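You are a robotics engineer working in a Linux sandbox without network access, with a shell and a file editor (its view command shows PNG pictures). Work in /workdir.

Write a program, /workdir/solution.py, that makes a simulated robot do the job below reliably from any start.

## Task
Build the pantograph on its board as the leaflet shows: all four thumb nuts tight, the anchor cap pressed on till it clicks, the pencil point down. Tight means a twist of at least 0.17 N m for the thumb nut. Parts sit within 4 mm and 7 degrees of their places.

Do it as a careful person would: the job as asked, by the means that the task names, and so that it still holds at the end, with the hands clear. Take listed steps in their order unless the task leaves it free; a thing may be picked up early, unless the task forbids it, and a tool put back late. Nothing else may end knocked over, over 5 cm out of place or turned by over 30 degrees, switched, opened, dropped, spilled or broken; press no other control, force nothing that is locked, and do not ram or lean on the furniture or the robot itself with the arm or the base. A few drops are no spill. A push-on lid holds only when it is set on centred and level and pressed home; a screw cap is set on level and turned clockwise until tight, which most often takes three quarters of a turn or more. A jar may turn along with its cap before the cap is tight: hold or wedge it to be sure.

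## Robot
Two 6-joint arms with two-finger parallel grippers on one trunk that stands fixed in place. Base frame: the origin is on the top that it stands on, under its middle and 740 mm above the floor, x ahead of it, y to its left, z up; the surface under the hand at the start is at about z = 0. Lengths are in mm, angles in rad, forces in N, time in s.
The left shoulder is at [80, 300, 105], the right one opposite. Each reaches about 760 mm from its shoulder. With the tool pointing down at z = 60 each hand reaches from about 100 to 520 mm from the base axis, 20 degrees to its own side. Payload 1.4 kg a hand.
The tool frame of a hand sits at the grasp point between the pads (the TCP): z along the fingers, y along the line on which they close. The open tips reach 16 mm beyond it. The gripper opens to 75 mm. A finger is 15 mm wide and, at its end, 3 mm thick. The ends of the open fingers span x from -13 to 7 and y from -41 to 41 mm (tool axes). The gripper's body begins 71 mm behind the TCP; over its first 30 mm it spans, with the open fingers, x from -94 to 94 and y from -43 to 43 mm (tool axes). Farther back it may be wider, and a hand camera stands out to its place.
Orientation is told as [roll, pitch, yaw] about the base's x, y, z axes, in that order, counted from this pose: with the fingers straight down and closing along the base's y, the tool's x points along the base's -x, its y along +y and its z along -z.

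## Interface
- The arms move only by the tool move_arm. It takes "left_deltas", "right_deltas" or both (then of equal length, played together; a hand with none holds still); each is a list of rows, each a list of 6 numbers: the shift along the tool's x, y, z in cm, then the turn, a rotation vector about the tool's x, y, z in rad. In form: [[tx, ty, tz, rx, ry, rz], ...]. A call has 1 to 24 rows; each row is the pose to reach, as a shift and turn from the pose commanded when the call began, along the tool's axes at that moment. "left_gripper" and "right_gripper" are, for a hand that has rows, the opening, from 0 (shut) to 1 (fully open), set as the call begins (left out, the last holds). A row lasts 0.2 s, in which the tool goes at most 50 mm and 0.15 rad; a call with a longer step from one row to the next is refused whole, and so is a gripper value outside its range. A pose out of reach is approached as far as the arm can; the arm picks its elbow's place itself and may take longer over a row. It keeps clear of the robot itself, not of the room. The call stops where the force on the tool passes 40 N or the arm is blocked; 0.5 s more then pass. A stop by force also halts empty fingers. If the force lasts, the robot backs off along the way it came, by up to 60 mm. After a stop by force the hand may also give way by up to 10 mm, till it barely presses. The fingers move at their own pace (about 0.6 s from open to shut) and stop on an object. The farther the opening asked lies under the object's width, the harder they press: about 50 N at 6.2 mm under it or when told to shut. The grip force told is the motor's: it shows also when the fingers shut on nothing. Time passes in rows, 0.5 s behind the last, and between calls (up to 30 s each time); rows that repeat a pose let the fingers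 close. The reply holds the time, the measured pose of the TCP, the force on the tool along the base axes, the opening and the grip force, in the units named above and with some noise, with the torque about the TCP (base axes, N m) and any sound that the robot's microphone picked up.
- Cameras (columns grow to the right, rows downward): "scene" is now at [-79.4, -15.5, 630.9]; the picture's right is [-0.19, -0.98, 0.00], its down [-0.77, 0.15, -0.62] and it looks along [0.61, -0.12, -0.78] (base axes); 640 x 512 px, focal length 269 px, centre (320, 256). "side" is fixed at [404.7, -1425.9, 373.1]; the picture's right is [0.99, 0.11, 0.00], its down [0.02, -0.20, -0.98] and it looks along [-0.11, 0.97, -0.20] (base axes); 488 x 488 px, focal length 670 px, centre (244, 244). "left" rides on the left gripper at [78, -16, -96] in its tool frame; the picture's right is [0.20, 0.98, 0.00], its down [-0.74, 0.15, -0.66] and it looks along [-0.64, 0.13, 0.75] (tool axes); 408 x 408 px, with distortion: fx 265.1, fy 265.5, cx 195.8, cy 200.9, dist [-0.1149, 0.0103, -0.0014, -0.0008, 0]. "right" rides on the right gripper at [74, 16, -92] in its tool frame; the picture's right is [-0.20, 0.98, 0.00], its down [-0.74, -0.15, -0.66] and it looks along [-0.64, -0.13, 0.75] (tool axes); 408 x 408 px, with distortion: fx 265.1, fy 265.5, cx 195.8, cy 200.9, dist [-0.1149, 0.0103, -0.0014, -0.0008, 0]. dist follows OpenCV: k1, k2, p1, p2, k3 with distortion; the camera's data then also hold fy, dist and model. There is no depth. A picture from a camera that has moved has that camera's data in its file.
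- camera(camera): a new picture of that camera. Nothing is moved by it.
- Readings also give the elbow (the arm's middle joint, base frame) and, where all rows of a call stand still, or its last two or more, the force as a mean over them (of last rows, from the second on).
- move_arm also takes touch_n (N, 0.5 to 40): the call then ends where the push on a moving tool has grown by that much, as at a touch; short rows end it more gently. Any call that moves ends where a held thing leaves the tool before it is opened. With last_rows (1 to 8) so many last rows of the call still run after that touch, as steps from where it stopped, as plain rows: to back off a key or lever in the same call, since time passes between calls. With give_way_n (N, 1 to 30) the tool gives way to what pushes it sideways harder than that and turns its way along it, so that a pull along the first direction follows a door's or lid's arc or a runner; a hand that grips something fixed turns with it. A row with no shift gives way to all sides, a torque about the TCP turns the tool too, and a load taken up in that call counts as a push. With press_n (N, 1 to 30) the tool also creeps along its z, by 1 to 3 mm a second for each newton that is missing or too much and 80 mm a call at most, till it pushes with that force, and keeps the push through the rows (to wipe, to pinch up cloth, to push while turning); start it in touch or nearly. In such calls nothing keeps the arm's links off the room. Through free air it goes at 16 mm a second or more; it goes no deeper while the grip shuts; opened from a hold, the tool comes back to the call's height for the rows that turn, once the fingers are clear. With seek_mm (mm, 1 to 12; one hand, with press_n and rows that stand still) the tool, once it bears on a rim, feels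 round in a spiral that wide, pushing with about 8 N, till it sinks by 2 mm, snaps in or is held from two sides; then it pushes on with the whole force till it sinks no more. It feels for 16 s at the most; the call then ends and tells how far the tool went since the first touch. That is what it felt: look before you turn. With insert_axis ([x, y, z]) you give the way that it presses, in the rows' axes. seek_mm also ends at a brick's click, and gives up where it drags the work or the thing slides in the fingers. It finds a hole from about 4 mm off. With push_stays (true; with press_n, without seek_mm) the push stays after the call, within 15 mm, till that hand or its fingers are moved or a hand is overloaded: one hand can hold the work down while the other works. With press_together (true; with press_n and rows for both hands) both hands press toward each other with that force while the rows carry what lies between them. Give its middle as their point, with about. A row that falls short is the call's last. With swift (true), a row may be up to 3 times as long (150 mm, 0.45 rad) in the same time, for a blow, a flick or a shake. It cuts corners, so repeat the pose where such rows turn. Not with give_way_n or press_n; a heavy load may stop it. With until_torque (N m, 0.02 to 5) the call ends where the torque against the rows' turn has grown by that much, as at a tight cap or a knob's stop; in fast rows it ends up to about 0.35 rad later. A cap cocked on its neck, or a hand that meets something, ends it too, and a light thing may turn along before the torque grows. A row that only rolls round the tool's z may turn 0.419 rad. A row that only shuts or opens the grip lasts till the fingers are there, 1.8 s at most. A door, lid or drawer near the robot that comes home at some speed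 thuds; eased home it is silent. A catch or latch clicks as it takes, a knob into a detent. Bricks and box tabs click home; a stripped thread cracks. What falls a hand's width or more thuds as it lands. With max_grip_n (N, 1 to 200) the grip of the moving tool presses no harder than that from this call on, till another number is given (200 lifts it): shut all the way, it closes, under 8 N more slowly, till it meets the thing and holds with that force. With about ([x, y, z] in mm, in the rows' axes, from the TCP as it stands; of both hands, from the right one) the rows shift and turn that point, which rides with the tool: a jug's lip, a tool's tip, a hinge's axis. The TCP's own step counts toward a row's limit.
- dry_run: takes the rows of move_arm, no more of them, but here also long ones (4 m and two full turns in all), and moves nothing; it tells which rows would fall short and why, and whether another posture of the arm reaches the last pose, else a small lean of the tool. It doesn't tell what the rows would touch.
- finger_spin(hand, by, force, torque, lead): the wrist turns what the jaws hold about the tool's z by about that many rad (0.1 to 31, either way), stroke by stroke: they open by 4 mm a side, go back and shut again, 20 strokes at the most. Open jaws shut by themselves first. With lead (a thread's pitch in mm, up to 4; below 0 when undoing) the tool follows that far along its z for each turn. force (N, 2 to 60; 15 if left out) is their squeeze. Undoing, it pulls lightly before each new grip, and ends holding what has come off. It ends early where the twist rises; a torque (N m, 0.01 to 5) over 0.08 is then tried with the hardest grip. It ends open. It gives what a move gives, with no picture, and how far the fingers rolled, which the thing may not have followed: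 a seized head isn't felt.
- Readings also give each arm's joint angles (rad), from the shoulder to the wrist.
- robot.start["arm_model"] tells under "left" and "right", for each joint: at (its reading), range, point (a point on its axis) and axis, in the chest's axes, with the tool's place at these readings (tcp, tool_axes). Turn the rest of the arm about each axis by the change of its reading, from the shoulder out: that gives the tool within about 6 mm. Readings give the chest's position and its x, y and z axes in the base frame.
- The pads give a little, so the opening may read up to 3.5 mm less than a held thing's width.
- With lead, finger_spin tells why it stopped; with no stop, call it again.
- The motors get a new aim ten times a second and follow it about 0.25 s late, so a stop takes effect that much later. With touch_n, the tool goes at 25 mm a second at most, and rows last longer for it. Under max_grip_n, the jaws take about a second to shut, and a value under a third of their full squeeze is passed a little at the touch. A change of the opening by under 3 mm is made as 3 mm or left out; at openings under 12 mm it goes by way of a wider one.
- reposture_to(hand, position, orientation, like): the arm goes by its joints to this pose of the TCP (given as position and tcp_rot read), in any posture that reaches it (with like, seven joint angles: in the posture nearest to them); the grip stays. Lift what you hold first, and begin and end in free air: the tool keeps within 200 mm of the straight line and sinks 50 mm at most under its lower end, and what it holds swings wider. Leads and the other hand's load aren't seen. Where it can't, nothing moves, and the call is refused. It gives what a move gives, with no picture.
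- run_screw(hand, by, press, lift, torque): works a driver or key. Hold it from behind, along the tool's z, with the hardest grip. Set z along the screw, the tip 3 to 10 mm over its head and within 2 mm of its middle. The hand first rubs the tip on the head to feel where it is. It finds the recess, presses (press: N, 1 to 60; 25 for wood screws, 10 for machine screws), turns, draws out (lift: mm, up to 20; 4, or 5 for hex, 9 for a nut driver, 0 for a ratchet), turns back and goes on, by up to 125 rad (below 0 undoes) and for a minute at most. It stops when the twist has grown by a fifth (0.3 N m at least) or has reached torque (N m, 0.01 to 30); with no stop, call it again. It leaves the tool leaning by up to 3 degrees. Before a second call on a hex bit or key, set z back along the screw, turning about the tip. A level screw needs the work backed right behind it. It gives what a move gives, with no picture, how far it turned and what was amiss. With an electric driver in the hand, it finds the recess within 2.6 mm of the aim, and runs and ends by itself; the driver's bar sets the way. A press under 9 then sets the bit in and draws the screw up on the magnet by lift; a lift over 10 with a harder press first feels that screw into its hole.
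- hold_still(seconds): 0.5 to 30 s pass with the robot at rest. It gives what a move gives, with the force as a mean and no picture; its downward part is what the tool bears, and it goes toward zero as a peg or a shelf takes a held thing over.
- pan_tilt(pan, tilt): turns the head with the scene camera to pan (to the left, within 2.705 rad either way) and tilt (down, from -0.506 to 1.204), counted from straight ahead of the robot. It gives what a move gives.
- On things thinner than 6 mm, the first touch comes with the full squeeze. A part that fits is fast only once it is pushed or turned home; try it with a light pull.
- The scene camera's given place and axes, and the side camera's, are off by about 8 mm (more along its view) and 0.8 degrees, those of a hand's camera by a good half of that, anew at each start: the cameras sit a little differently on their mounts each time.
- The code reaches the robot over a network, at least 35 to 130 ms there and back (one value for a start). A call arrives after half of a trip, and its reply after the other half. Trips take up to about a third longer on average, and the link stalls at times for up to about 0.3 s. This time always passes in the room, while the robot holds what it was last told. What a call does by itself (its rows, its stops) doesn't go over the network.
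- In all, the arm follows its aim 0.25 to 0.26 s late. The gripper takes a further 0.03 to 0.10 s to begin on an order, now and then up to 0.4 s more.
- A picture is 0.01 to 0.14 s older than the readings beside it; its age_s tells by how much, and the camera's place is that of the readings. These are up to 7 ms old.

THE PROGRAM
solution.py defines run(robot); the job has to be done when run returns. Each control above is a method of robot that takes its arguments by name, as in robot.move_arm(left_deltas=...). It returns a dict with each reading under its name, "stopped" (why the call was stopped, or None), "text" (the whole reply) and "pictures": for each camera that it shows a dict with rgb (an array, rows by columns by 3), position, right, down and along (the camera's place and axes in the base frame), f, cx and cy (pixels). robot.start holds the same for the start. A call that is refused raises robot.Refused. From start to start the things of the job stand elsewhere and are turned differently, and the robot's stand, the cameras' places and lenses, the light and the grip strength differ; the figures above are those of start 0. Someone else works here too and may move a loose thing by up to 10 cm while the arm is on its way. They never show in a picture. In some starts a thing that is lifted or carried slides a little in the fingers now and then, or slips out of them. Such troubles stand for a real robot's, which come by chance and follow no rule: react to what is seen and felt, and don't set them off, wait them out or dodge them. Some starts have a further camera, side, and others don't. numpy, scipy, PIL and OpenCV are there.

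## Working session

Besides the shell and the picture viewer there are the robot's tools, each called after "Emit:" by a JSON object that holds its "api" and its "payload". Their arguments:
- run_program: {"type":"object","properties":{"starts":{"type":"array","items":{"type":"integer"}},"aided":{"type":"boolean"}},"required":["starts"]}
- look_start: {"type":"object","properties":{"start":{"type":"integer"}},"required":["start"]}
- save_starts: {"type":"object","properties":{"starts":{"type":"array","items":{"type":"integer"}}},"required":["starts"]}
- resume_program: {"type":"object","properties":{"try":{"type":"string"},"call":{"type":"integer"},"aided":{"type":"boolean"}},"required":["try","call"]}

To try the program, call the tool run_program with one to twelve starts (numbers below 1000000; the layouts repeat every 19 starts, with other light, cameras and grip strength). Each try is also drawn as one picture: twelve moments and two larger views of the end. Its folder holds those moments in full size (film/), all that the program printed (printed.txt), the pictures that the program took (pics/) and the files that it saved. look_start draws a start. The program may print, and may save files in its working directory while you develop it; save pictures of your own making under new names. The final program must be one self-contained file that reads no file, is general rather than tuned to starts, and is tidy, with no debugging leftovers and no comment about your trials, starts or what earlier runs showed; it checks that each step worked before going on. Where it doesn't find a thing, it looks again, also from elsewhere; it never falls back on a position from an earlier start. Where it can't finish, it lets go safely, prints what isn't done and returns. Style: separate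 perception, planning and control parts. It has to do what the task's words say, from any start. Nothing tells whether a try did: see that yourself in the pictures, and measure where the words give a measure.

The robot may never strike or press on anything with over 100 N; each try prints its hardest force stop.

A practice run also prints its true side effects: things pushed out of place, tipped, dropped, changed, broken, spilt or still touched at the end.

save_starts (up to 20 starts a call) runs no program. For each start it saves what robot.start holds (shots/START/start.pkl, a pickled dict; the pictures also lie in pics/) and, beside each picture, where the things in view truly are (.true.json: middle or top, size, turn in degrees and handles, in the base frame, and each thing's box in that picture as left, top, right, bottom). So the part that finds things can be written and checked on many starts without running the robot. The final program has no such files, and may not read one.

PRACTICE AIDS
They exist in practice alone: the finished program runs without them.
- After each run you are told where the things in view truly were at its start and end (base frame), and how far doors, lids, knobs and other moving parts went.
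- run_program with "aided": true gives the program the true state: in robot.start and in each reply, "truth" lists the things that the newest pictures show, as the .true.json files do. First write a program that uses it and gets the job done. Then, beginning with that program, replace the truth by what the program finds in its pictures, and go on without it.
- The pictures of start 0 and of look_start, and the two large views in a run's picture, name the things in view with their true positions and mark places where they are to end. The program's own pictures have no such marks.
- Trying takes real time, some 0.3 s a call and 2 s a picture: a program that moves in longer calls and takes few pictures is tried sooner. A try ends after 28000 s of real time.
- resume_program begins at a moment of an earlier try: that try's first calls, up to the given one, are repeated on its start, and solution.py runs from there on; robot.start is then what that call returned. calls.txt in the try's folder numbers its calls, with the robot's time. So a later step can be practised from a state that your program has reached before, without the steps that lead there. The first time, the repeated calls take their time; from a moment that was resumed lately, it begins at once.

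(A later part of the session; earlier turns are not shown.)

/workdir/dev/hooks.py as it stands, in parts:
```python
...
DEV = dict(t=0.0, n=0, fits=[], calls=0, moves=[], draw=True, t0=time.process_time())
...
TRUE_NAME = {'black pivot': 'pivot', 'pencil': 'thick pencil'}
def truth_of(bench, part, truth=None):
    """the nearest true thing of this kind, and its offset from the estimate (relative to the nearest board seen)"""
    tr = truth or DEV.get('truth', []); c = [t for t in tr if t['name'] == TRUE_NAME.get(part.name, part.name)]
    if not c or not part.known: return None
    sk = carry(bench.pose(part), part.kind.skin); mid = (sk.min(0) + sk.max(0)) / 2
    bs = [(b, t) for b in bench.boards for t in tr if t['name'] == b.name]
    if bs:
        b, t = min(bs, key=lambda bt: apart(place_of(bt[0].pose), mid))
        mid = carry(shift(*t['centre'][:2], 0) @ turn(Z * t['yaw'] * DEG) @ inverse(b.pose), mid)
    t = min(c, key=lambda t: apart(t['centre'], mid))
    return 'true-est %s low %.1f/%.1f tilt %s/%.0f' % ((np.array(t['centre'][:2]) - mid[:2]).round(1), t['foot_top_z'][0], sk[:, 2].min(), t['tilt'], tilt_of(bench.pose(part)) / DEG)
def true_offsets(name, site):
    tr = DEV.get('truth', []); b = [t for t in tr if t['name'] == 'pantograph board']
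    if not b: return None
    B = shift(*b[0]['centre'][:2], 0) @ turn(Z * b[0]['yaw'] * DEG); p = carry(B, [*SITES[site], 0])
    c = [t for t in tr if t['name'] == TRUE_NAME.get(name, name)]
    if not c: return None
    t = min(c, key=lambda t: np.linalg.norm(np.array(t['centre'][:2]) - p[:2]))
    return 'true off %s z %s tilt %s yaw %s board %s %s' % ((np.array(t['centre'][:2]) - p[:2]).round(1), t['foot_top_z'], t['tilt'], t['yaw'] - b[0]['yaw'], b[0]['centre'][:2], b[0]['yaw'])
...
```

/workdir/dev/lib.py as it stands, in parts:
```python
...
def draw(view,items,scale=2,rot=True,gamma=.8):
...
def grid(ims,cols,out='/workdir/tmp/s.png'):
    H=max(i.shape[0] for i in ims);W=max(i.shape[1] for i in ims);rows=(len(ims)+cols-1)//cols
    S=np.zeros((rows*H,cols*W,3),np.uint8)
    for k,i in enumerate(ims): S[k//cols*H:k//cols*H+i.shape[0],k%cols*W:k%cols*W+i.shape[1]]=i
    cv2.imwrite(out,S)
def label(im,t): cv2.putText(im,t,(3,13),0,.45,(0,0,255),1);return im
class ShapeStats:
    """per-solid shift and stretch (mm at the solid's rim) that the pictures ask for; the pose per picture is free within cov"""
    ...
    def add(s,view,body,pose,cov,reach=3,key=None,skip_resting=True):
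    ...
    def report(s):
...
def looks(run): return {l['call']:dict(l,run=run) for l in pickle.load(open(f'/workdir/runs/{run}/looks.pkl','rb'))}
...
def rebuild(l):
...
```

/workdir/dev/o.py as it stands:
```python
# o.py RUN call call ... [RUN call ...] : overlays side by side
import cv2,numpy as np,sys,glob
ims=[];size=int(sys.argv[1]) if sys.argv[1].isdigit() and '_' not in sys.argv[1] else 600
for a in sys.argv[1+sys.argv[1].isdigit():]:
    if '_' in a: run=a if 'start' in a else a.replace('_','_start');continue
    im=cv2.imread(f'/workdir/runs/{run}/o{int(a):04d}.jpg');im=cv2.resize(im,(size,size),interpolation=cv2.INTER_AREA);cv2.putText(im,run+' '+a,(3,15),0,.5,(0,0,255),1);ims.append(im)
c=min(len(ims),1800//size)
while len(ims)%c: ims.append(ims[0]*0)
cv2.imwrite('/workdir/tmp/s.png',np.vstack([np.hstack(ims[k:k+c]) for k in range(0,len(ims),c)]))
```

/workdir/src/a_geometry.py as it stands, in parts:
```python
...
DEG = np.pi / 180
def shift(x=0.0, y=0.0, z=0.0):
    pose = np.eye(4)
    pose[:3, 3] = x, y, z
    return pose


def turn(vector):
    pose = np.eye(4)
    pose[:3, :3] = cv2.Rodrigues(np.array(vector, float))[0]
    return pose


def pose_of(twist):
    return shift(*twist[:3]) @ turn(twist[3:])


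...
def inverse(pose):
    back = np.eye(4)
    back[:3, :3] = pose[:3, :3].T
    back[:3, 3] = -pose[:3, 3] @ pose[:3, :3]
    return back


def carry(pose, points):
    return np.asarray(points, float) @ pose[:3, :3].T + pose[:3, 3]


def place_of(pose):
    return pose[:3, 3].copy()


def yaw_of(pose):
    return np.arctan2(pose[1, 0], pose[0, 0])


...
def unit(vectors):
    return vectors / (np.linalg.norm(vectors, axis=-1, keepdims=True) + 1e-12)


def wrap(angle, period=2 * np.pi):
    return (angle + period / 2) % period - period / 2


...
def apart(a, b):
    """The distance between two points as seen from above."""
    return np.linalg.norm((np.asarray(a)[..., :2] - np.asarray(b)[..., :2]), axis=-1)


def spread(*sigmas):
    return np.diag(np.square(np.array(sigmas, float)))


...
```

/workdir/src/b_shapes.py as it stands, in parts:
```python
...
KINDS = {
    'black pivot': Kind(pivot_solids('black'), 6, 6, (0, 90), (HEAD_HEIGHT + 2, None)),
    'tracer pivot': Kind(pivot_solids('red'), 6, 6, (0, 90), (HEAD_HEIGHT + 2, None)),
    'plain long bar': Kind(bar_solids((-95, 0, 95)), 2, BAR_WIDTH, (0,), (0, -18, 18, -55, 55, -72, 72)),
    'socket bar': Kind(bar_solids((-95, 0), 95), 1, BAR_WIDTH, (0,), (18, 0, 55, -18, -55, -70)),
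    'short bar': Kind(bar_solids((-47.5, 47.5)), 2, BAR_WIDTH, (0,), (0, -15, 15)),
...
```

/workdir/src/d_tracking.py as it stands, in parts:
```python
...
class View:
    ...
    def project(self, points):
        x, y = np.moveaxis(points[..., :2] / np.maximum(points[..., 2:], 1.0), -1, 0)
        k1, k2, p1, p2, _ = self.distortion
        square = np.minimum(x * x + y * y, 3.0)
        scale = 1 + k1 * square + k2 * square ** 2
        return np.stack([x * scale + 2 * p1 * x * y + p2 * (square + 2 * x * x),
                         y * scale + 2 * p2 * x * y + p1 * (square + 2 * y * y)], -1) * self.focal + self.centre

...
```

View /workdir/tmp/s.png

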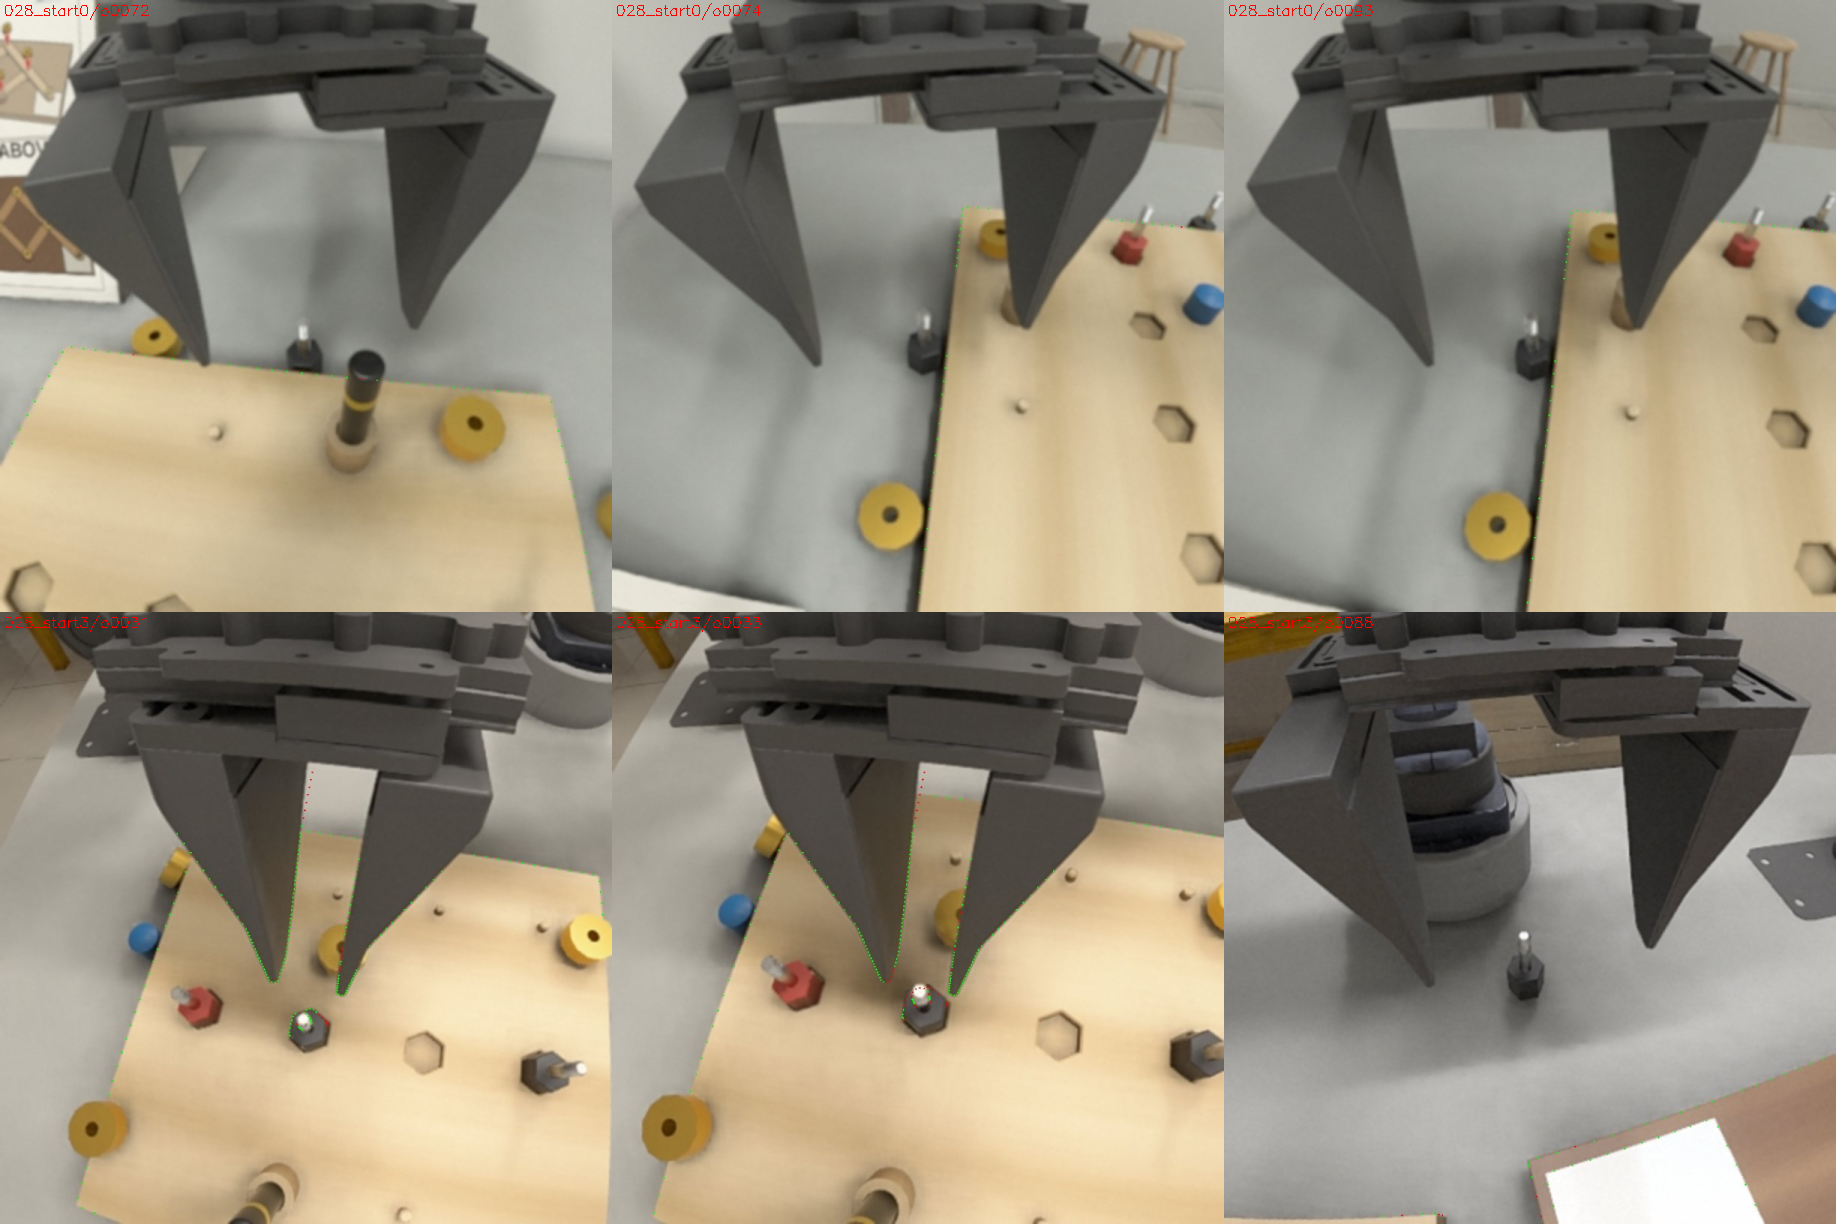

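```bash
cd /workdir && sed -n '98,102p' runs/028_start3/calls.txt | cut -c1-700; dev/lg 028_5 139 720 'line up|guesses|found|CHECK' 200 | head -90
```

```text
98 289.3 s move_arm
99 289.4 s camera
100 290.2 s move_arm
101 291.0 s reposture_to
102 291.9 s move_arm
 139.4 c67 look 67 l: board 112 q0.87 d0.6/1; bar_board 11 q0.89 d0.3/0; black_pivot 31 q0.87 d1.6/17
 139.4 c67 SEATED black pivot [-0.95 -0.58 -0.34 7.41 -6.77 6.11] true-est [ 1. -0.] low 11.0/10.6 tilt 0/1
 139.4 c67 DONE the pivot in the left pocket 0
 152.9 c72 look 72 r: finger 76 q0.87 d0.1/1; finger 76 q0.90 d0.1/1; pivot_board 44 q0.98 d1.6/5
 164.2 c76 look 76 r: finger 76 q0.86 d0.0/0; finger 75 q0.88 d0.1/1; pivot_board 40 q0.98 d1.4/4
 164.2 c76 ADOPTED black pivot true-est [ 0.1 -0. ] low 0.0/-0.0 tilt 0/0
 164.2 c76 PLAN black pivot cost 7.1 take 0.7 direct 10.6 right relay grip [ 0. 0. 36.] lean -0 q [ 0.08 0.74 -0.41 -0.34 0.02 -1.31] [ 1.44 0.23 0.33 -0.58 0.04 0.19]
 178.2 c80 look 80 r: black_pivot 24 q0.87 d0.2/6; pivot_board 20 q0.95 d1.3/2; black_pivot 32 q0.55 d0.4/8; black_pivot 32 q0.55 d0.4/8; black_pivot 32 q0.55 d0.4/10
 180.4 c82 look 82 r: pivot_board 15 q0.94 d0.3/1; !black_pivot 28 q0.46 d0.5/5
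 186.5 c87 look 87 r: pivot_board 11 q0.81 d0.3/1; !black_pivot 22 q0.29 d0.5/4
 187.9 c89 look 89 r: pivot_board 10 q0.82 d0.4/1; !black_pivot 22 q0.33 d0.3/9
 187.9 c89 before grip true-est [ 0.1 -0. ] low 0.0/-0.1 tilt 0/0
 190.3 c91 gripped 4.6 59.6
 190.3 c91 in hand [-0.39 1.2 -0.5 2.87 9.13 -0.21]
 192.3 c93 look 93 r: pivot_board 17 q0.95 d0.7/1; black_pivot 25 q0.79 d0.9/55
 192.3 c93 grip check [ 0.42 -0.36 0.08 -5.46 -5.47 -52.33] true-est [0.2 0. ] low 17.0/16.2 tilt 1/1
 203.4 c97 look 97 r: board 31 q0.88 d0.9/1; black_pivot 26 q0.93 d0.7/44
 203.4 c97 grip check [ 0.43 0.31 0.2 4.01 -5.4 37.42] true-est [ 0.7 -1. ] low 26.0/24.6 tilt 1/0
 207.1 c99 set down true-est [ 0.2 -0.4] low 0.0/-1.5 tilt 2/1
 212.8 c103 look 103 r: 
 222.6 c106 look 106 r: 
 222.6 c106 ADOPTED black pivot true-est [ 1.3 -0.3] low 0.0/-0.0 tilt 0/0
 222.6 c106 PLAN black pivot cost 1.1 take 0.3 direct 1.1 left final grip [ 0. 0. 36.] lean -0 q [-1.42 0.44 0.04 -0.46 -0.04 -0.12] [-0.27 0.68 -0.35 -0.29 -0.03 1.26]
 241.5 c112 look 112 l: black_pivot 33 q0.97 d0.6/12; black_pivot 33 q0.97 d2.5/11
 243.7 c114 look 114 l: pivot_board 9 q0.86 d0.4/1; black_pivot 32 q0.97 d0.7/3
 246.0 c116 look 116 l: black_pivot 23 q0.89 d0.5/2
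 247.4 c118 look 118 l: black_pivot 22 q0.86 d0.4/1
 247.4 c118 before grip true-est [ 0.6 -0.9] low 0.0/-0.5 tilt 0/0
 249.9 c120 gripped 4.6 60.4
 249.9 c120 in hand [ 0.35 -0.68 1.2 -3.91 -0.36 0.04]
 251.9 c122 look 122 l: !pivot_board 9 q0.78 d0.5/1; black_pivot 34 q0.83 d0.7/33
 251.9 c122 grip check [ 0.19 0.41 0.18 6.12 -3.44 26.79] true-est [-0. -1.] low 15.0/14.4 tilt 1/0
 260.7 c126 look 126 l: board 78 q0.95 d1.5/3; black_pivot 32 q0.90 d1.3/15; black_pivot 33 q0.85 d0.4/22
 260.7 c126 grip check [-0.1 0.1 -0.16 2.07 2.33 15.49] true-est [ 0.8 -0.2] low 39.0/37.9 tilt 0/1
 262.8 c128 look 128 l: board 52 q0.91 d0.6/1; black_pivot 32 q0.89 d0.7/2
 265.6 c131 look 131 l: board 45 q0.93 d0.7/2; black_pivot 32 q0.96 d0.5/2
 266.9 c133 look 133 l: board 47 q0.94 d0.4/1; black_pivot 32 q0.93 d0.3/1
 269.0 c135 look 135 l: board 40 q0.94 d0.2/1; black_pivot 32 q0.91 d0.4/1
 269.0 c135 sunk [0.07 0.29 5.14 8.71 2.05 4.22] true-est [-0.1 0. ] low 18.0/16.1 tilt 0/1
 271.6 c137 look 137 l: board 76 q0.94 d0.3/1; black_pivot 32 q0.91 d0.3/5; black_pivot 31 q0.91 d0.5/13
 271.6 c137 grip check [ 0.14 0.18 -0.03 2.54 -1.71 8.34] true-est [-0.3 -0. ] low 42.0/40.7 tilt 0/0
 274.1 c139 look 139 l: board 48 q0.93 d0.3/1; black_pivot 32 q0.96 d0.3/1
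 278.1 c143 look 143 l: board 40 q0.93 d0.4/1; black_pivot 32 q0.92 d0.1/1
 280.9 c146 look 146 l: board 42 q0.93 d0.4/1; black_pivot 32 q0.94 d0.1/1
 282.3 c148 look 148 l: board 44 q0.93 d0.2/1; black_pivot 32 q0.92 d0.1/1
 284.3 c150 look 150 l: board 39 q0.93 d0.2/1; black_pivot 32 q0.95 d0.3/1
 284.3 c150 sunk [ 0.26 0.6 4.61 13.75 5.74 -0.49] true-est [-0.2 -0.3] low 18.0/15.5 tilt 1/1
 286.8 c152 look 152 l: board 78 q0.95 d0.4/1; black_pivot 32 q0.91 d0.2/1; black_pivot 33 q0.94 d0.5/9
 286.8 c152 grip check [-0.09 0.04 -0.22 1.29 3.96 6.28] true-est [-0.3 0.1] low 39.0/36.6 tilt 1/1
 289.2 c154 look 154 l: board 43 q0.95 d0.6/1; black_pivot 32 q0.96 d0.2/1
 292.0 c157 look 157 l: board 46 q0.92 d0.5/2; black_pivot 32 q0.96 d0.1/1
 293.4 c159 look 159 l: board 46 q0.94 d0.1/1; black_pivot 32 q0.96 d0.1/0
 295.5 c161 look 161 l: board 39 q0.93 d0.2/1; black_pivot 32 q0.96 d0.3/1
 295.5 c161 sunk [-0.17 0.82 4.52 9.15 5.6 -4.11] true-est [ 0.3 -0.3] low 18.0/15.5 tilt 0/1
 297.9 c163 look 163 l: board 78 q0.94 d0.4/2; black_pivot 32 q0.94 d0.1/1; black_pivot 33 q0.94 d0.5/8
 297.9 c163 grip check [ 0.1 0.1 -0.12 1.55 -0.05 3.3 ] true-est [0.2 0.1] low 39.0/36.5 tilt 0/1
 300.2 c165 look 165 l: board 46 q0.94 d0.3/1; black_pivot 32 q0.93 d0.1/1
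 302.8 c168 look 168 l: board 45 q0.95 d0.3/1; black_pivot 32 q0.96 d0.1/0
 304.2 c170 look 170 l: board 46 q0.95 d0.3/1; black_pivot 32 q0.89 d0.1/1
 305.7 c172 look 172 l: board 43 q0.95 d0.4/1; black_pivot 32 q0.94 d0.1/0
 307.1 c174 look 174 l: board 47 q0.95 d0.4/2; black_pivot 32 q0.94 d0.1/1
 308.5 c176 look 176 l: board 48 q0.94 d0.2/1; black_pivot 32 q0.94 d0.1/0
 309.9 c178 look 178 l: board 44 q0.92 d0.3/0; black_pivot 32 q0.92 d0.1/0
 311.9 c180 look 180 l: board 38 q0.93 d0.2/1; black_pivot 32 q0.94 d0.2/1
 311.9 c180 sunk [0.1 0.5 4.31 8.54 6.18 4.9 ] true-est [-0.1 -0.2] low 18.0/15.2 tilt 0/1
 314.4 c181 SETBACK the pivot in the top pocket the black pivot does not go in
 323.9 c185 look 185 l: pivot_board 12 q0.90 d0.8/1; black_pivot 32 q0.88 d0.6/10
 323.9 c185 grip check [ 0.32 0.13 -0.01 2.17 -3.57 1.81] true-est [0.6 0.3] low 22.0/20.6 tilt 2/1
 327.6 c187 set down true-est [ 0.7 -0.1] low 1.0/-0.7 tilt 2/1
 333.4 c191 look 191 l: board 19 q0.95 d0.2/2; pivot_board 11 q0.92 d0.7/2
 356.3 c197 look 197 r: 
 362.6 c199 look 199 r: 
 367.9 c202 look 202 s: board 148 q0.83 d0.3/0; bar_board 58 q0.74 d0.1/1; pivot_board 78 q0.96 d0.1/0
 372.2 c204 look 204 s: board 136 q0.82 d0.1/1; bar_board 22 q0.94 d0.1/0; pivot_board 76 q0.92 d0.1/0
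 374.6 c206 look 206 s: board 150 q0.79 d0.1/0; bar_board 54 q0.61 d0.0/0; pivot_board 76 q0.98 d0.2/0
 383.1 c209 look 209 l: board 59 q0.98 d0.3/1; pivot_board 13 q0.90 d0.5/2
 385.8 c211 look 211 l: board 81 q0.97 d0.8/1; pivot_board 50 q0.71 d0.1/1
 393.3 c213 look 213 l: pivot_board 29 q0.93 d1.0/1; board 82 q0.84 d1.0/1
 408.9 c218 look 218 r: pivot_board 20 q0.95 d0.4/1
 411.9 c220 look 220 r: pivot_board 31 q0.97 d0.5/2; board 75 q0.93 d0.6/1
 419.3 c222 look 222 r: pivot_board 22 q0.87 d1.9/4; board 82 q0.92 d2.2/4
 419.3 c222 ADOPTED black pivot true-est [-160.4 -7.1] low 0.0/0.0 tilt 0/90
 419.3 c222 SETBACK the pivot in the top pocket no way to take the black pivot to its place
 428.6 c226 look 226 r: black_pivot 18 q0.70 d5.1/191; pivot_board 31 q0.97 d0.7/2
 437.2 c228 look 228 r: pivot_board 36 q0.90 d0.5/1
 437.2 c228 ADOPTED black pivot true-est [-0.4 0.2] low 0.0/-0.1 tilt 0/0
 437.2 c228 PLAN black pivot cost 7.8 take 1.3 direct 11.2 right relay grip [ 0. 0. 36.] lean -0 q [-0.12 0.23 0.35 -0.59 0.02 -0.37] [ 1.43 0.67 -0.32 -0.38 0.03 -0.33]
 446.6 c231 look 231 r: black_pivot 43 q0.58 d0.3/9; pivot_board 43 q0.98 d0.3/0; black_pivot 24 q0.87 d0.2/22
 449.1 c233 look 233 r: pivot_board 40 q0.98 d0.4/1; black_pivot 23 q0.88 d0.2/8
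 451.3 c235 look 235 r: pivot_board 30 q0.97 d0.1/1; black_pivot 13 q0.61 d0.2/7
```

```bash
cd /workdir/dev && cat > t.py <<'E'
exec(open('lib.py').read())
L=looks('028_start5')
for c in (126,133,135,148,150,161,180):
    l=L[c];DEV['truth']=l['truth'];B=[p for n,p,_ in l['bodies'] if n=='pantograph board'][0];P=l['bodies'][l['held']][1]
    print(c,true_offsets('black pivot','top'),'est yaw rel',wrap(yaw_of(inverse(B)@P),np.pi/3)/DEG,place_of(inverse(B)@P))
E
python t.py; python o.py 600 028_5 126 133 135
```

```text
126 true off [-0.2  1.3] z [39.0, 81.0] tilt 0 yaw -1.0 board [376.0, 142.0] -91.0 est yaw rel 0.412597428258897 [-1.59 71.25 37.98]
133 true off [ 0.8 -0.7] z [24.0, 66.0] tilt 1 yaw -2.0 board [376.0, 142.0] -91.0 est yaw rel 0.2329854315257779 [ 0.27 73.19 22.12]
135 true off [-0.2  0.3] z [18.0, 60.0] tilt 0 yaw -2.0 board [376.0, 142.0] -91.0 est yaw rel 0.24235243003556356 [-0.29 72.09 16.14]
148 true off [ 0.8 -0.7] z [22.0, 64.0] tilt 0 yaw -2.0 board [376.0, 142.0] -91.0 est yaw rel -0.04145560221134423 [-0.2  73.01 20.65]
150 true off [-0.2  0.3] z [18.0, 60.0] tilt 1 yaw -2.0 board [376.0, 142.0] -91.0 est yaw rel -0.025581995079061833 [-0.65 72.1  15.61]
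161 true off [-0.2  0.3] z [18.0, 60.0] tilt 0 yaw -3.0 board [376.0, 142.0] -91.0 est yaw rel -0.2341999529116935 [-0.63 71.62 15.52]
180 true off [-0.2  0.3] z [18.0, 60.0] tilt 0 yaw -2.0 board [376.0, 142.0] -91.0 est yaw rel 0.2824817903596098 [-0.48 72.01 15.31]
```

View /workdir/tmp/s.png

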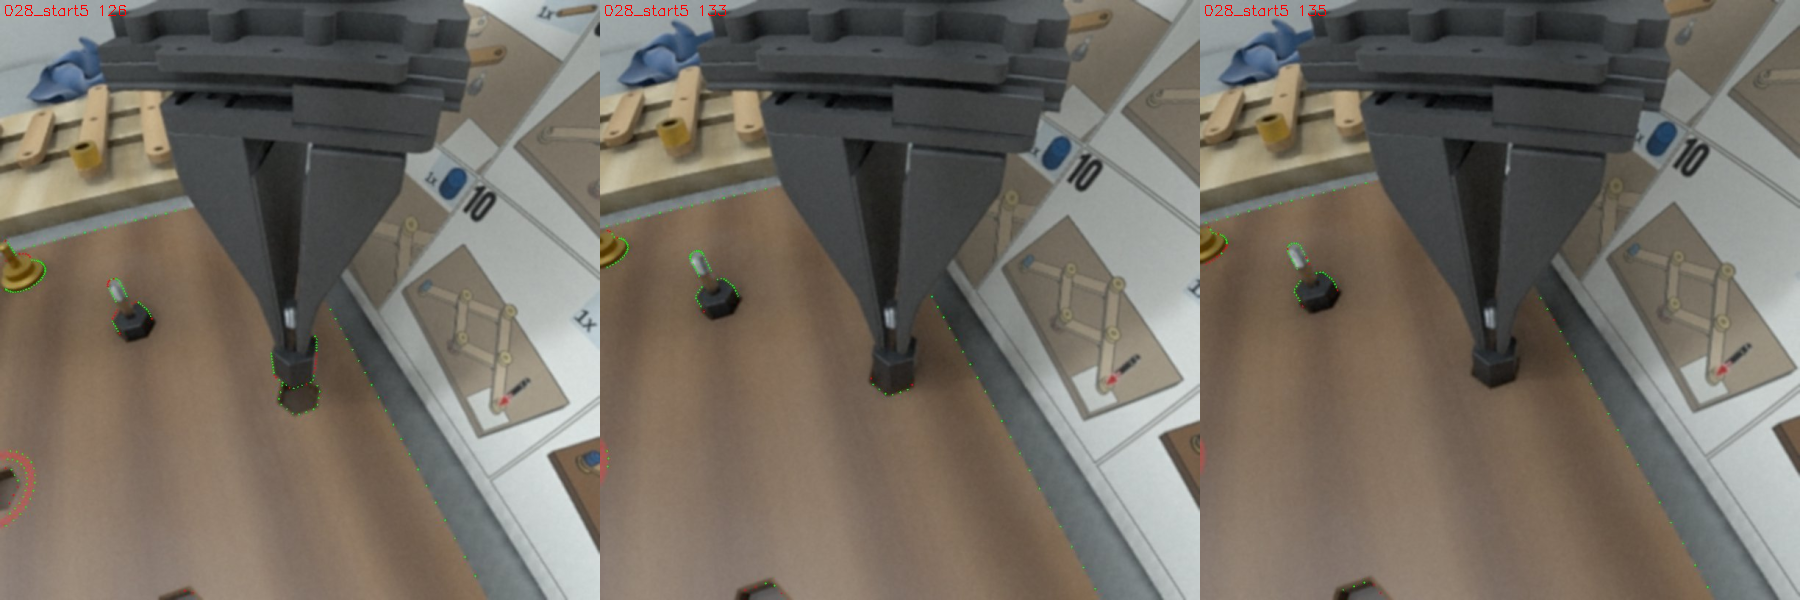

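```bash
cd /workdir/dev && cat > b1.py <<'E'
exec(open('lib.py').read())
for run in sys.argv[1:]:
    run=run.replace('_','_start');L=looks(run);line='';last=None
    for c,l in L.items():
        if not l['held']:
            if line: print(run,line);line=''
            continue
        n,P,_=l['bodies'][l['held']];k=KINDS[n];sk=carry(P,k.skin);mid=(sk.min(0)+sk.max(0))/2
        tr=l['truth'];c_=[t for t in tr if t['name']==TRUE_NAME.get(n,n)]
        if not c_: continue
        bs=[(p,t) for nn,p,_ in l['bodies'] for t in tr if t['name']==nn and 'board' in nn]
        if not bs: continue
        B,t=min(bs,key=lambda bt:apart(place_of(bt[0]),mid));T=shift(*t['centre'][:2],0)@turn(Z*t['yaw']*DEG)@inverse(B);m=carry(T,mid)
        t2=min(c_,key=lambda t:apart(t['centre'],m));d=np.array(t2['centre'])-m
        ax=unit(l['tool'][:2,0]);
        if not line: line='%s %s c%d '%(l['hand'][0],n[:5],c)
        line+=' %s%.1f/%.1f'%(t['name'][:2] if last!=t['name'] else '',(t2['foot_top_z'][0]-sk[:,2].min()),d[:2]@ax);last=t['name']
E
python b1.py 028_0 028_3 028_5 028_17 | cut -c1-220
```

```text
028_start0 r black c50  pi0.0/0.1 pa0.2/0.7 0.4/0.6 0.9/0.9 0.8/0.7 0.7/-0.0 0.8/0.1
028_start0 r black c105  pi-0.2/0.1 pa1.6/0.2 1.5/0.3 1.8/0.0 1.5/0.0 1.5/0.3 1.5/0.0 1.6/0.0
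028_start0 r black c149  pi-0.4/-0.3 pa1.3/0.3 1.1/-0.2 1.3/-0.5 1.3/-0.1 1.4/-1.0
028_start0 r trace c182  pi-0.1/-0.2 pa1.6/1.6 1.6/0.5 2.1/1.2 1.8/0.3
028_start3 r black c77  pi0.5/0.2 pa0.4/-1.9
028_start3 l black c120  1.3/-0.5 1.7/-0.2 1.7/-0.6 0.9/0.4 0.9/0.3 0.9/0.3 1.0/0.2 0.9/-0.2 1.8/0.2 1.9/0.0 1.1/-0.3
028_start3 l black c192  pi-0.1/1.0 pa1.3/0.8 1.6/0.9 0.8/1.2 1.8/0.9 1.9/0.9
028_start3 l black c230  pi0.4/-0.0 pa1.2/-0.2 0.7/-0.3 1.3/0.5 1.3/0.4 1.2/0.3 1.2/-0.5
028_start3 r trace c265  pi0.0/0.7 pa1.6/-0.2 2.5/0.3 2.6/0.7 2.6/0.6 2.3/0.8 1.8/0.4 2.5/-0.2 2.0/-0.3 2.0/0.8 2.8/0.5 3.0/0.2 2.1/0.6 2.2/0.3 2.0/-0.1 2.3/0.1 2.4/-0.2 3.0/0.9 2.8/-0.1 2.8/0.7 2.5/0.0 2.3/-0.0 2.1/0.0 
028_start5 l black c48  pi0.4/0.6 pa1.0/0.4 1.7/1.1 1.4/1.1 1.5/1.1 1.4/1.5 1.5/1.2 1.7/0.9
028_start5 r black c93  pi0.8/-0.0 1.4/1.1
028_start5 l black c122  0.6/-1.0 pa1.1/-0.2 1.7/0.4 1.0/0.4 2.0/0.4 1.9/0.1 1.3/0.2 1.4/0.1 1.1/-0.1 1.2/0.8 1.4/0.7 2.5/0.4 2.4/0.1 2.6/0.3 1.5/1.0 1.6/1.0 2.5/0.1 2.5/-0.2 2.0/0.5 2.3/0.6 1.9/0.5 2.3/0.3 1.7/0.4 1.7/0
028_start5 r black c241  0.8/0.7 pa2.5/0.3
028_start5 l black c270  0.7/-0.7 0.7/0.2 0.9/0.7 0.1/-0.2 0.0/-0.1 0.1/0.2 0.1/0.1 0.7/-0.6
028_start17 r black c38  pi-0.1/0.0 pa2.1/0.7 1.4/0.6 2.1/0.5 1.8/0.2
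028_start17 r black c73  pi0.6/0.6 pa8.4/-1.1 4.9/0.8 4.9/1.0 4.9/1.1 4.9/1.1 4.9/1.4 5.0/1.6 4.8/1.3
028_start17 r black c118  pi0.0/0.3 pa1.2/0.4 1.4/-0.1 1.4/0.2 1.5/0.5 1.4/0.1
028_start17 r trace c151  pi0.1/0.5 pa1.8/0.6 2.0/0.2 2.0/0.5 1.3/0.1 1.4/0.0 1.4/-0.2 2.3/0.8 1.6/0.1
```

```bash
cd /workdir/dev && cat > b2.py <<'E'
exec(open('lib.py').read())
S=ShapeStats()
for run in sys.argv[1:]:
    run=run.replace('_','_start');L=looks(run)
    for c,l in list(L.items())[::2]:
        if not l['hand']: continue
        W,v=rebuild(l)
        for k,p,cov,fp,sup,ex in l['fits']:
            b=W.bodies[k]
            if sup>25 and sup/(ex+1)>.75 and b.name!='finger':
                S.add(v,b,fp,spread(1,1,1,.004,.004,.004) if 'board' in b.name else spread(.3,.3,.3,.005,.005,.02),key=b.name+(' held' if k==l['held'] else ''))
S.report()
E
python b2.py 028_0 028_3 028_5 028_17 | cut -c1-220
```

```text
bar board 2 pictures
   0 pine [0. 0. 9.] n 123 shift [ 0.   -0.01  0.  ] grow [ 0.04 -0.04  0.  ] mad 0.06
pivot board 56 pictures
   0 pine [0. 0. 9.] n 2538 shift [-0.08 -0.02 -0.01] grow [ 0.03 -0.   -0.01] mad 0.07
pantograph board 97 pictures
   0 walnut [0. 0. 9.] n 3616 shift [ 0.13  0.11 -0.04] grow [ 0.07  0.08 -0.04] mad 0.07
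   1 paper [127.3 -64.2  18. ] n 1293 shift [0.17 0.09 0.  ] grow [-0.07 -0.01  0.  ] mad 0.08
   2 ring [  0.  -62.2  18. ] n 1256 shift [0.15 0.05 0.  ] grow [-0.03 -0.04  0.  ] mad 0.09
   3 walnut [  0.  -62.2  18. ] n 1166 shift [0.13 0.03 0.  ] grow [0.08 0.06 0.  ] mad 0.09
   4 brass [-134.4  -62.2   21. ] n 294 shift [-0.26 -0.1   0.52] grow [-0.06 -0.17 -0.66] mad 0.20
   5 brass [-134.4  -62.2   26.5] n 164 shift [-0.42  0.05 -1.04] grow [ 0.17 -0.03 -1.04] mad 0.26
   6 brass [-134.4  -62.2   37.5] n 214 shift [-0.43 -0.12 -0.74] grow [ 0.06 -0.08 -1.36] mad 0.16
   7 walnut pocket [-67.2   5.   18. ] n 159 shift [-0.13 -0.38  0.  ] grow [0.41 0.16 0.  ] mad 0.30
   8 walnut pocket [ 0.  72.2 18. ] n 478 shift [ 0.05 -0.47  0.  ] grow [-0.06 -0.32  0.  ] mad 0.22
   9 walnut pocket [67.2  5.  18. ] n 431 shift [-0.18 -0.31  0.  ] grow [-0.08 -0.11  0.  ] mad 0.37
   10 walnut pocket [  0.  -62.2  18. ] n 476 shift [-0.14 -0.38  0.  ] grow [0.5  0.18 0.  ] mad 0.90
black pivot 62 pictures
   0 black [0. 0. 9.] n 1198 shift [-0.02  0.02  0.03] grow [-0.04 -0.07 -0.27] mad 0.14
   2 steel [ 0.  0. 36.] n 953 shift [-0.01  0.02 -0.25] grow [0.12 0.06 0.08] mad 0.25
black pivot held 12 pictures
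   0 black [0. 0. 9.] n 374 shift [-0.1   0.01 -0.39] grow [-0.26 -0.06 -0.51] mad 0.13
tracer pivot 3 pictures
   0 red [0. 0. 9.] n 59 shift [-0.    0.01  0.06] grow [-0.16  0.09  0.06] mad 0.25
   2 steel [ 0.  0. 36.] n 58 shift [ 0.03 -0.04 -0.07] grow [ 0.06  0.05 -0.04] mad 0.18
```

```bash
cd /workdir/dev && cat > z.py <<'E'
# z.py RUN call:bodyname ... zoomed crops with the model's edges
exec(open('lib.py').read())
ims=[]
for a in sys.argv[1:]:
    if '_' in a and ':' not in a: run=a.replace('_','_start');L=looks(run);continue
    c,name=a.split(':')[:2];l=L[int(c)];W,v=rebuild(l)
    fs=[f for f in l['fits'] if W.bodies[f[0]].name.startswith(name)]
    if fs: k,pose=fs[-1][0],fs[-1][3]
    else:
        k=min([k for k,b in enumerate(W.bodies) if b.name.startswith(name) and b.known],key=lambda k:np.linalg.norm(place_of(v.pose_of(W.bodies[k]))));pose=v.pose_of(W.bodies[k])
    b=W.bodies[k];px=v.project(carry(pose,np.vstack([s.vertices for s in b.solids])));mid=((px.min(0)+px.max(0))/2).round().astype(int);h=int(max(np.ptp(px,axis=0).max()/2+10,30));sc=360//(2*h)+1
    im=draw(v,[(b,pose)],sc,False,.55);im=cv2.copyMakeBorder(im,*[h*sc]*4,0)[mid[1]*sc:(mid[1]+2*h)*sc,mid[0]*sc:(mid[0]+2*h)*sc][::-1,::-1]
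    ims.append(label(cv2.resize(im,(360,360),interpolation=cv2.INTER_AREA),a))
grid(ims,min(5,len(ims)))
E
python z.py 028_5 126:black 112:black 114:black 80:black 82:black 028_3 77:black 33:black 028_17 73:black 76:black 151:tracer 2>&1 | tail -3;  dev=1; ./lg 028_17 130 172 'guesses|found'
```

```text
 133.3 c63 look 63 r: black_pivot 30 q0.97 d1.0/19; pivot_board 32 q0.85 d1.4/4; black_pivot 37 q0.91 d0.9/6
 135.4 c65 look 65 r: pivot_board 27 q0.82 d0.2/1; black_pivot 36 q0.79 d0.3/2
 137.5 c67 look 67 r: pivot_board 18 q0.84 d0.4/1; black_pivot 24 q0.89 d0.3/2
 138.8 c69 look 69 r: pivot_board 18 q0.78 d0.5/1; black_pivot 22 q0.93 d0.2/2
 138.8 c69 before grip true-est [0. 0.4] low 0.0/-0.6 tilt 0/0
 141.0 c71 gripped 5.0 50.4
 141.0 c71 in hand [ 0.49 0.25 -0.7 6.66 -10.5 -5.9 ]
 143.0 c73 look 73 r: pivot_board 28 q0.82 d0.2/1; black_pivot 30 q0.97 d0.6/22
 143.0 c73 grip check [ 0.46 -0.02 0.22 3.81 -7.68 18.92] true-est [-0.1 0.6] low 17.0/16.4 tilt 0/1
 149.0 c76 MOVED black pivot [ -3.56 -0.32 -4.16 -39.26 186.66 -4.13]
 149.0 c76 look 76 r: board 109 q0.84 d2.0/3; !black_pivot 29 q0.41 d0.5/21; !black_pivot 29 q0.30 d0.5/5; !black_pivot 29 q0.30 d0.5/5; black_pivot 34 q0.60 d5.9/190; black_pivot 34 q0.66 d1.6/22
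 149.0 c76 grip check [ -3.97 -0.59 -4.31 -38.06 184.85 0.53] true-est [ 0.5 -1.1] low 35.0/26.6 tilt 1/11
 152.8 c78 look 78 r: board 62 q0.86 d1.3/3; black_pivot 27 q0.80 d1.8/10
 152.8 c78 line up [ -3.14 0.42 2.63 -22.03 22.76 7.08]
 154.4 c79 line up [ 0.45 1.83 -3.63 -2.88 8.82 1.47]
 155.6 c80 line up [ -0.4 0.11 1.42 -10.93 10.48 2.44]
 156.7 c82 look 82 r: board 78 q0.89 d0.3/1; black_pivot 30 q0.77 d0.9/5
 156.7 c82 line up [ 1.78 0.96 1.76 -7.75 3.78 0.99]
 158.0 c83 line up [ -0.09 0.04 2.01 -11.36 10.45 1.6 ]
 159.1 c85 look 85 r: board 72 q0.91 d0.7/2; black_pivot 30 q0.79 d0.7/4
 159.1 c85 line up [ -1.06 -0.65 -1.32 -11.82 10.3 1.25]
 160.4 c86 line up [-1.87 -0.1 -2.02 -9.59 14.35 0.98]
 161.6 c87 line up [-0.46 1.02 -0.01 -6.09 10.82 1.56]
 162.7 c89 look 89 r: board 76 q0.91 d0.5/1; black_pivot 30 q0.81 d0.6/3
 162.7 c89 line up [ 0.66 0.18 -0.23 -8.25 7.34 1.09]
 164.0 c91 look 91 r: board 73 q0.90 d0.4/1; black_pivot 30 q0.73 d0.4/2
 164.0 c91 line up [ -0.24 -0.43 -0.29 -10.72 10.44 0.62]
 165.3 c93 look 93 r: board 73 q0.91 d0.2/1; black_pivot 30 q0.80 d0.3/1
 165.3 c93 line up [-0.21 -0.22 -0.19 -9.93 10.93 0.91]
 167.2 c95 look 95 r: board 62 q0.92 d0.7/2; black_pivot 27 q0.74 d0.4/2
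 167.2 c95 sunk [ 0.16 -0.48 1.19 2.24 3.45 -0.45] true-est [-0.7 1.2] low 17.0/12.2 tilt 10/0
 170.9 c98 look 98 r: board 82 q0.90 d0.4/2; black_pivot 30 q0.67 d0.2/2; black_pivot 33 q0.90 d1.2/11
 170.9 c98 SEATED black pivot [-0.83 -0.11 -0.13 2.78 -6. -5.78] true-est [-0. -0.9] low 11.0/10.8 tilt 0/0
 170.9 c98 CHECKPOINT 98 cpu 29
 170.9 c98 DONE the pivot in the top pocket 0
 170.9 c98 CHECKPOINT 98 cpu 29
```

View /workdir/tmp/s.png

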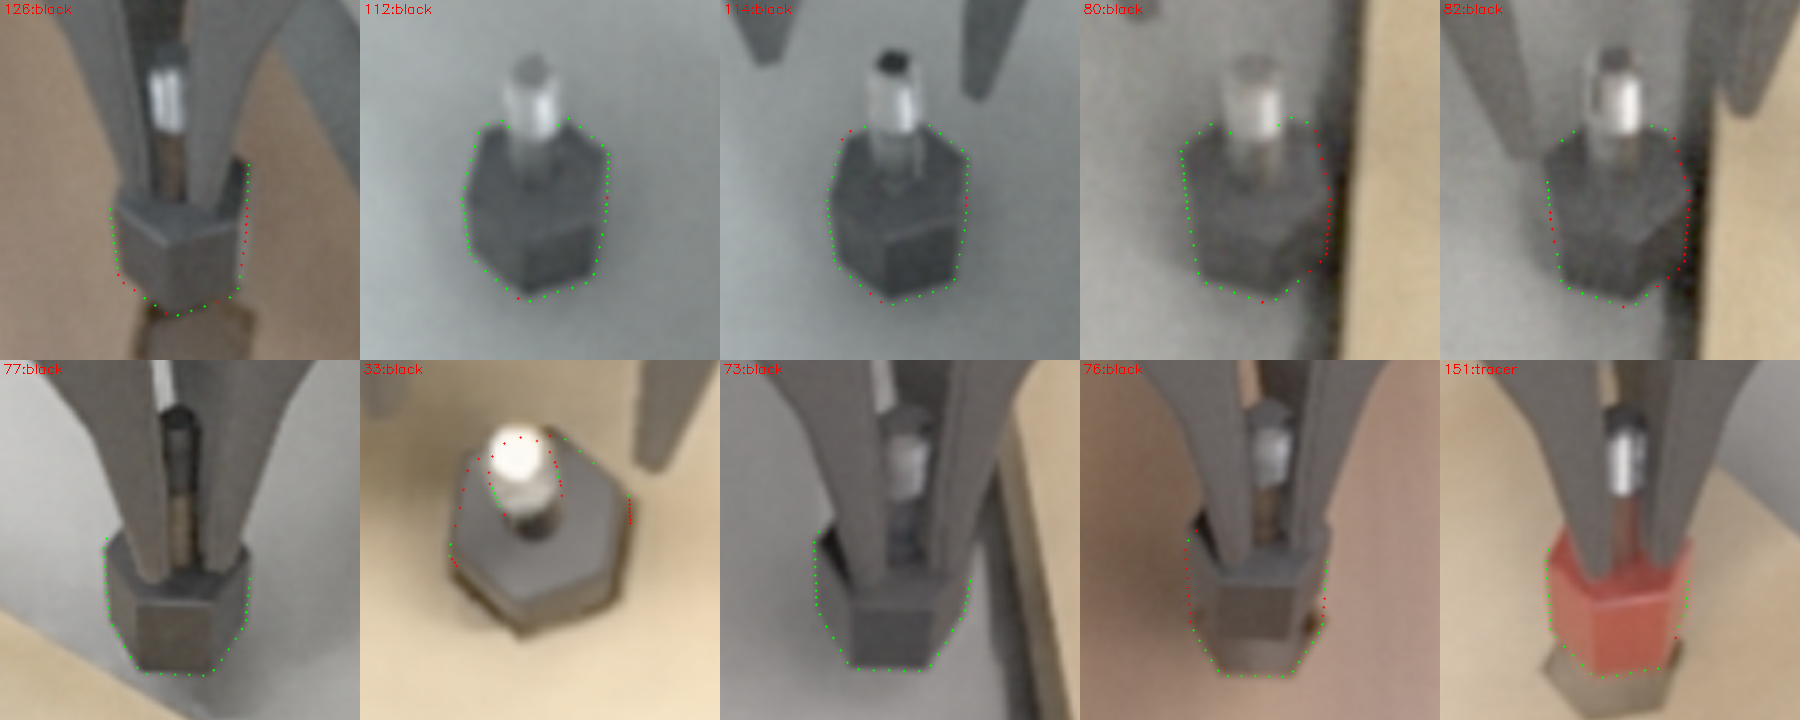

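```bash
cd /workdir/dev && ./lg 028_5 327 386 'zz' 200 | grep -v 'found [tasp]'; python o.py 600 028_5 191 197 202
```

```text
 327.6 c187 set down true-est [ 0.7 -0.1] low 1.0/-0.7 tilt 2/1
 333.4 c191 look 191 l: board 19 q0.95 d0.2/2; pivot_board 11 q0.92 d0.7/2
 356.3 c197 look 197 r: 
 356.3 c197 guesses 12 0.57 S90 z0 [((0.76), 0.25)] | 0.46 u42 z0 [((0.54), 0.37)] | 0.40 S90 z0 [((0.35), 0.33)] | 0.40 S90 z0 [((0.31), 0.37)]
 362.6 c199 look 199 r: 
 362.6 c199 guesses 12 0.31 S90 z0 [((0.76), 0.25), ((0.0), 0.0)] | 0.23 S90 z0 [((0.35), 0.33), ((0.0), 0.0)] | 0.23 S90 z0 [((0.31), 0.37), ((0.0), 0.0)] | 0.22 S90 z0 [((0.34), 0.32), ((0.0), 0.0)]
 367.9 c202 found black pivot 0.00 False
 367.9 c202 look 202 s: board 148 q0.83 d0.3/0; bar_board 58 q0.74 d0.1/1; pivot_board 78 q0.96 d0.1/0
 372.2 c204 found black pivot 0.00 False
 372.2 c204 look 204 s: board 136 q0.82 d0.1/1; bar_board 22 q0.94 d0.1/0; pivot_board 76 q0.92 d0.1/0
 374.6 c206 found black pivot -0.15 (([276.88, 286.62, 0. ]), (0.0))
 374.6 c206 look 206 s: board 150 q0.79 d0.1/0; bar_board 54 q0.61 d0.0/0; pivot_board 76 q0.98 d0.2/0
 383.1 c209 look 209 l: board 59 q0.98 d0.3/1; pivot_board 13 q0.90 d0.5/2
 385.8 c211 look 211 l: board 81 q0.97 d0.8/1; pivot_board 50 q0.71 d0.1/1
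 385.8 c211 guesses 12 0.60 u50 z-0 [((0.56), 0.63)] | 0.58 u48 z-0 [((0.55), 0.61)] | 0.58 S90 z0 [((0.38), 0.65)] | 0.52 S90 z0 [((0.42), 0.5)]
```

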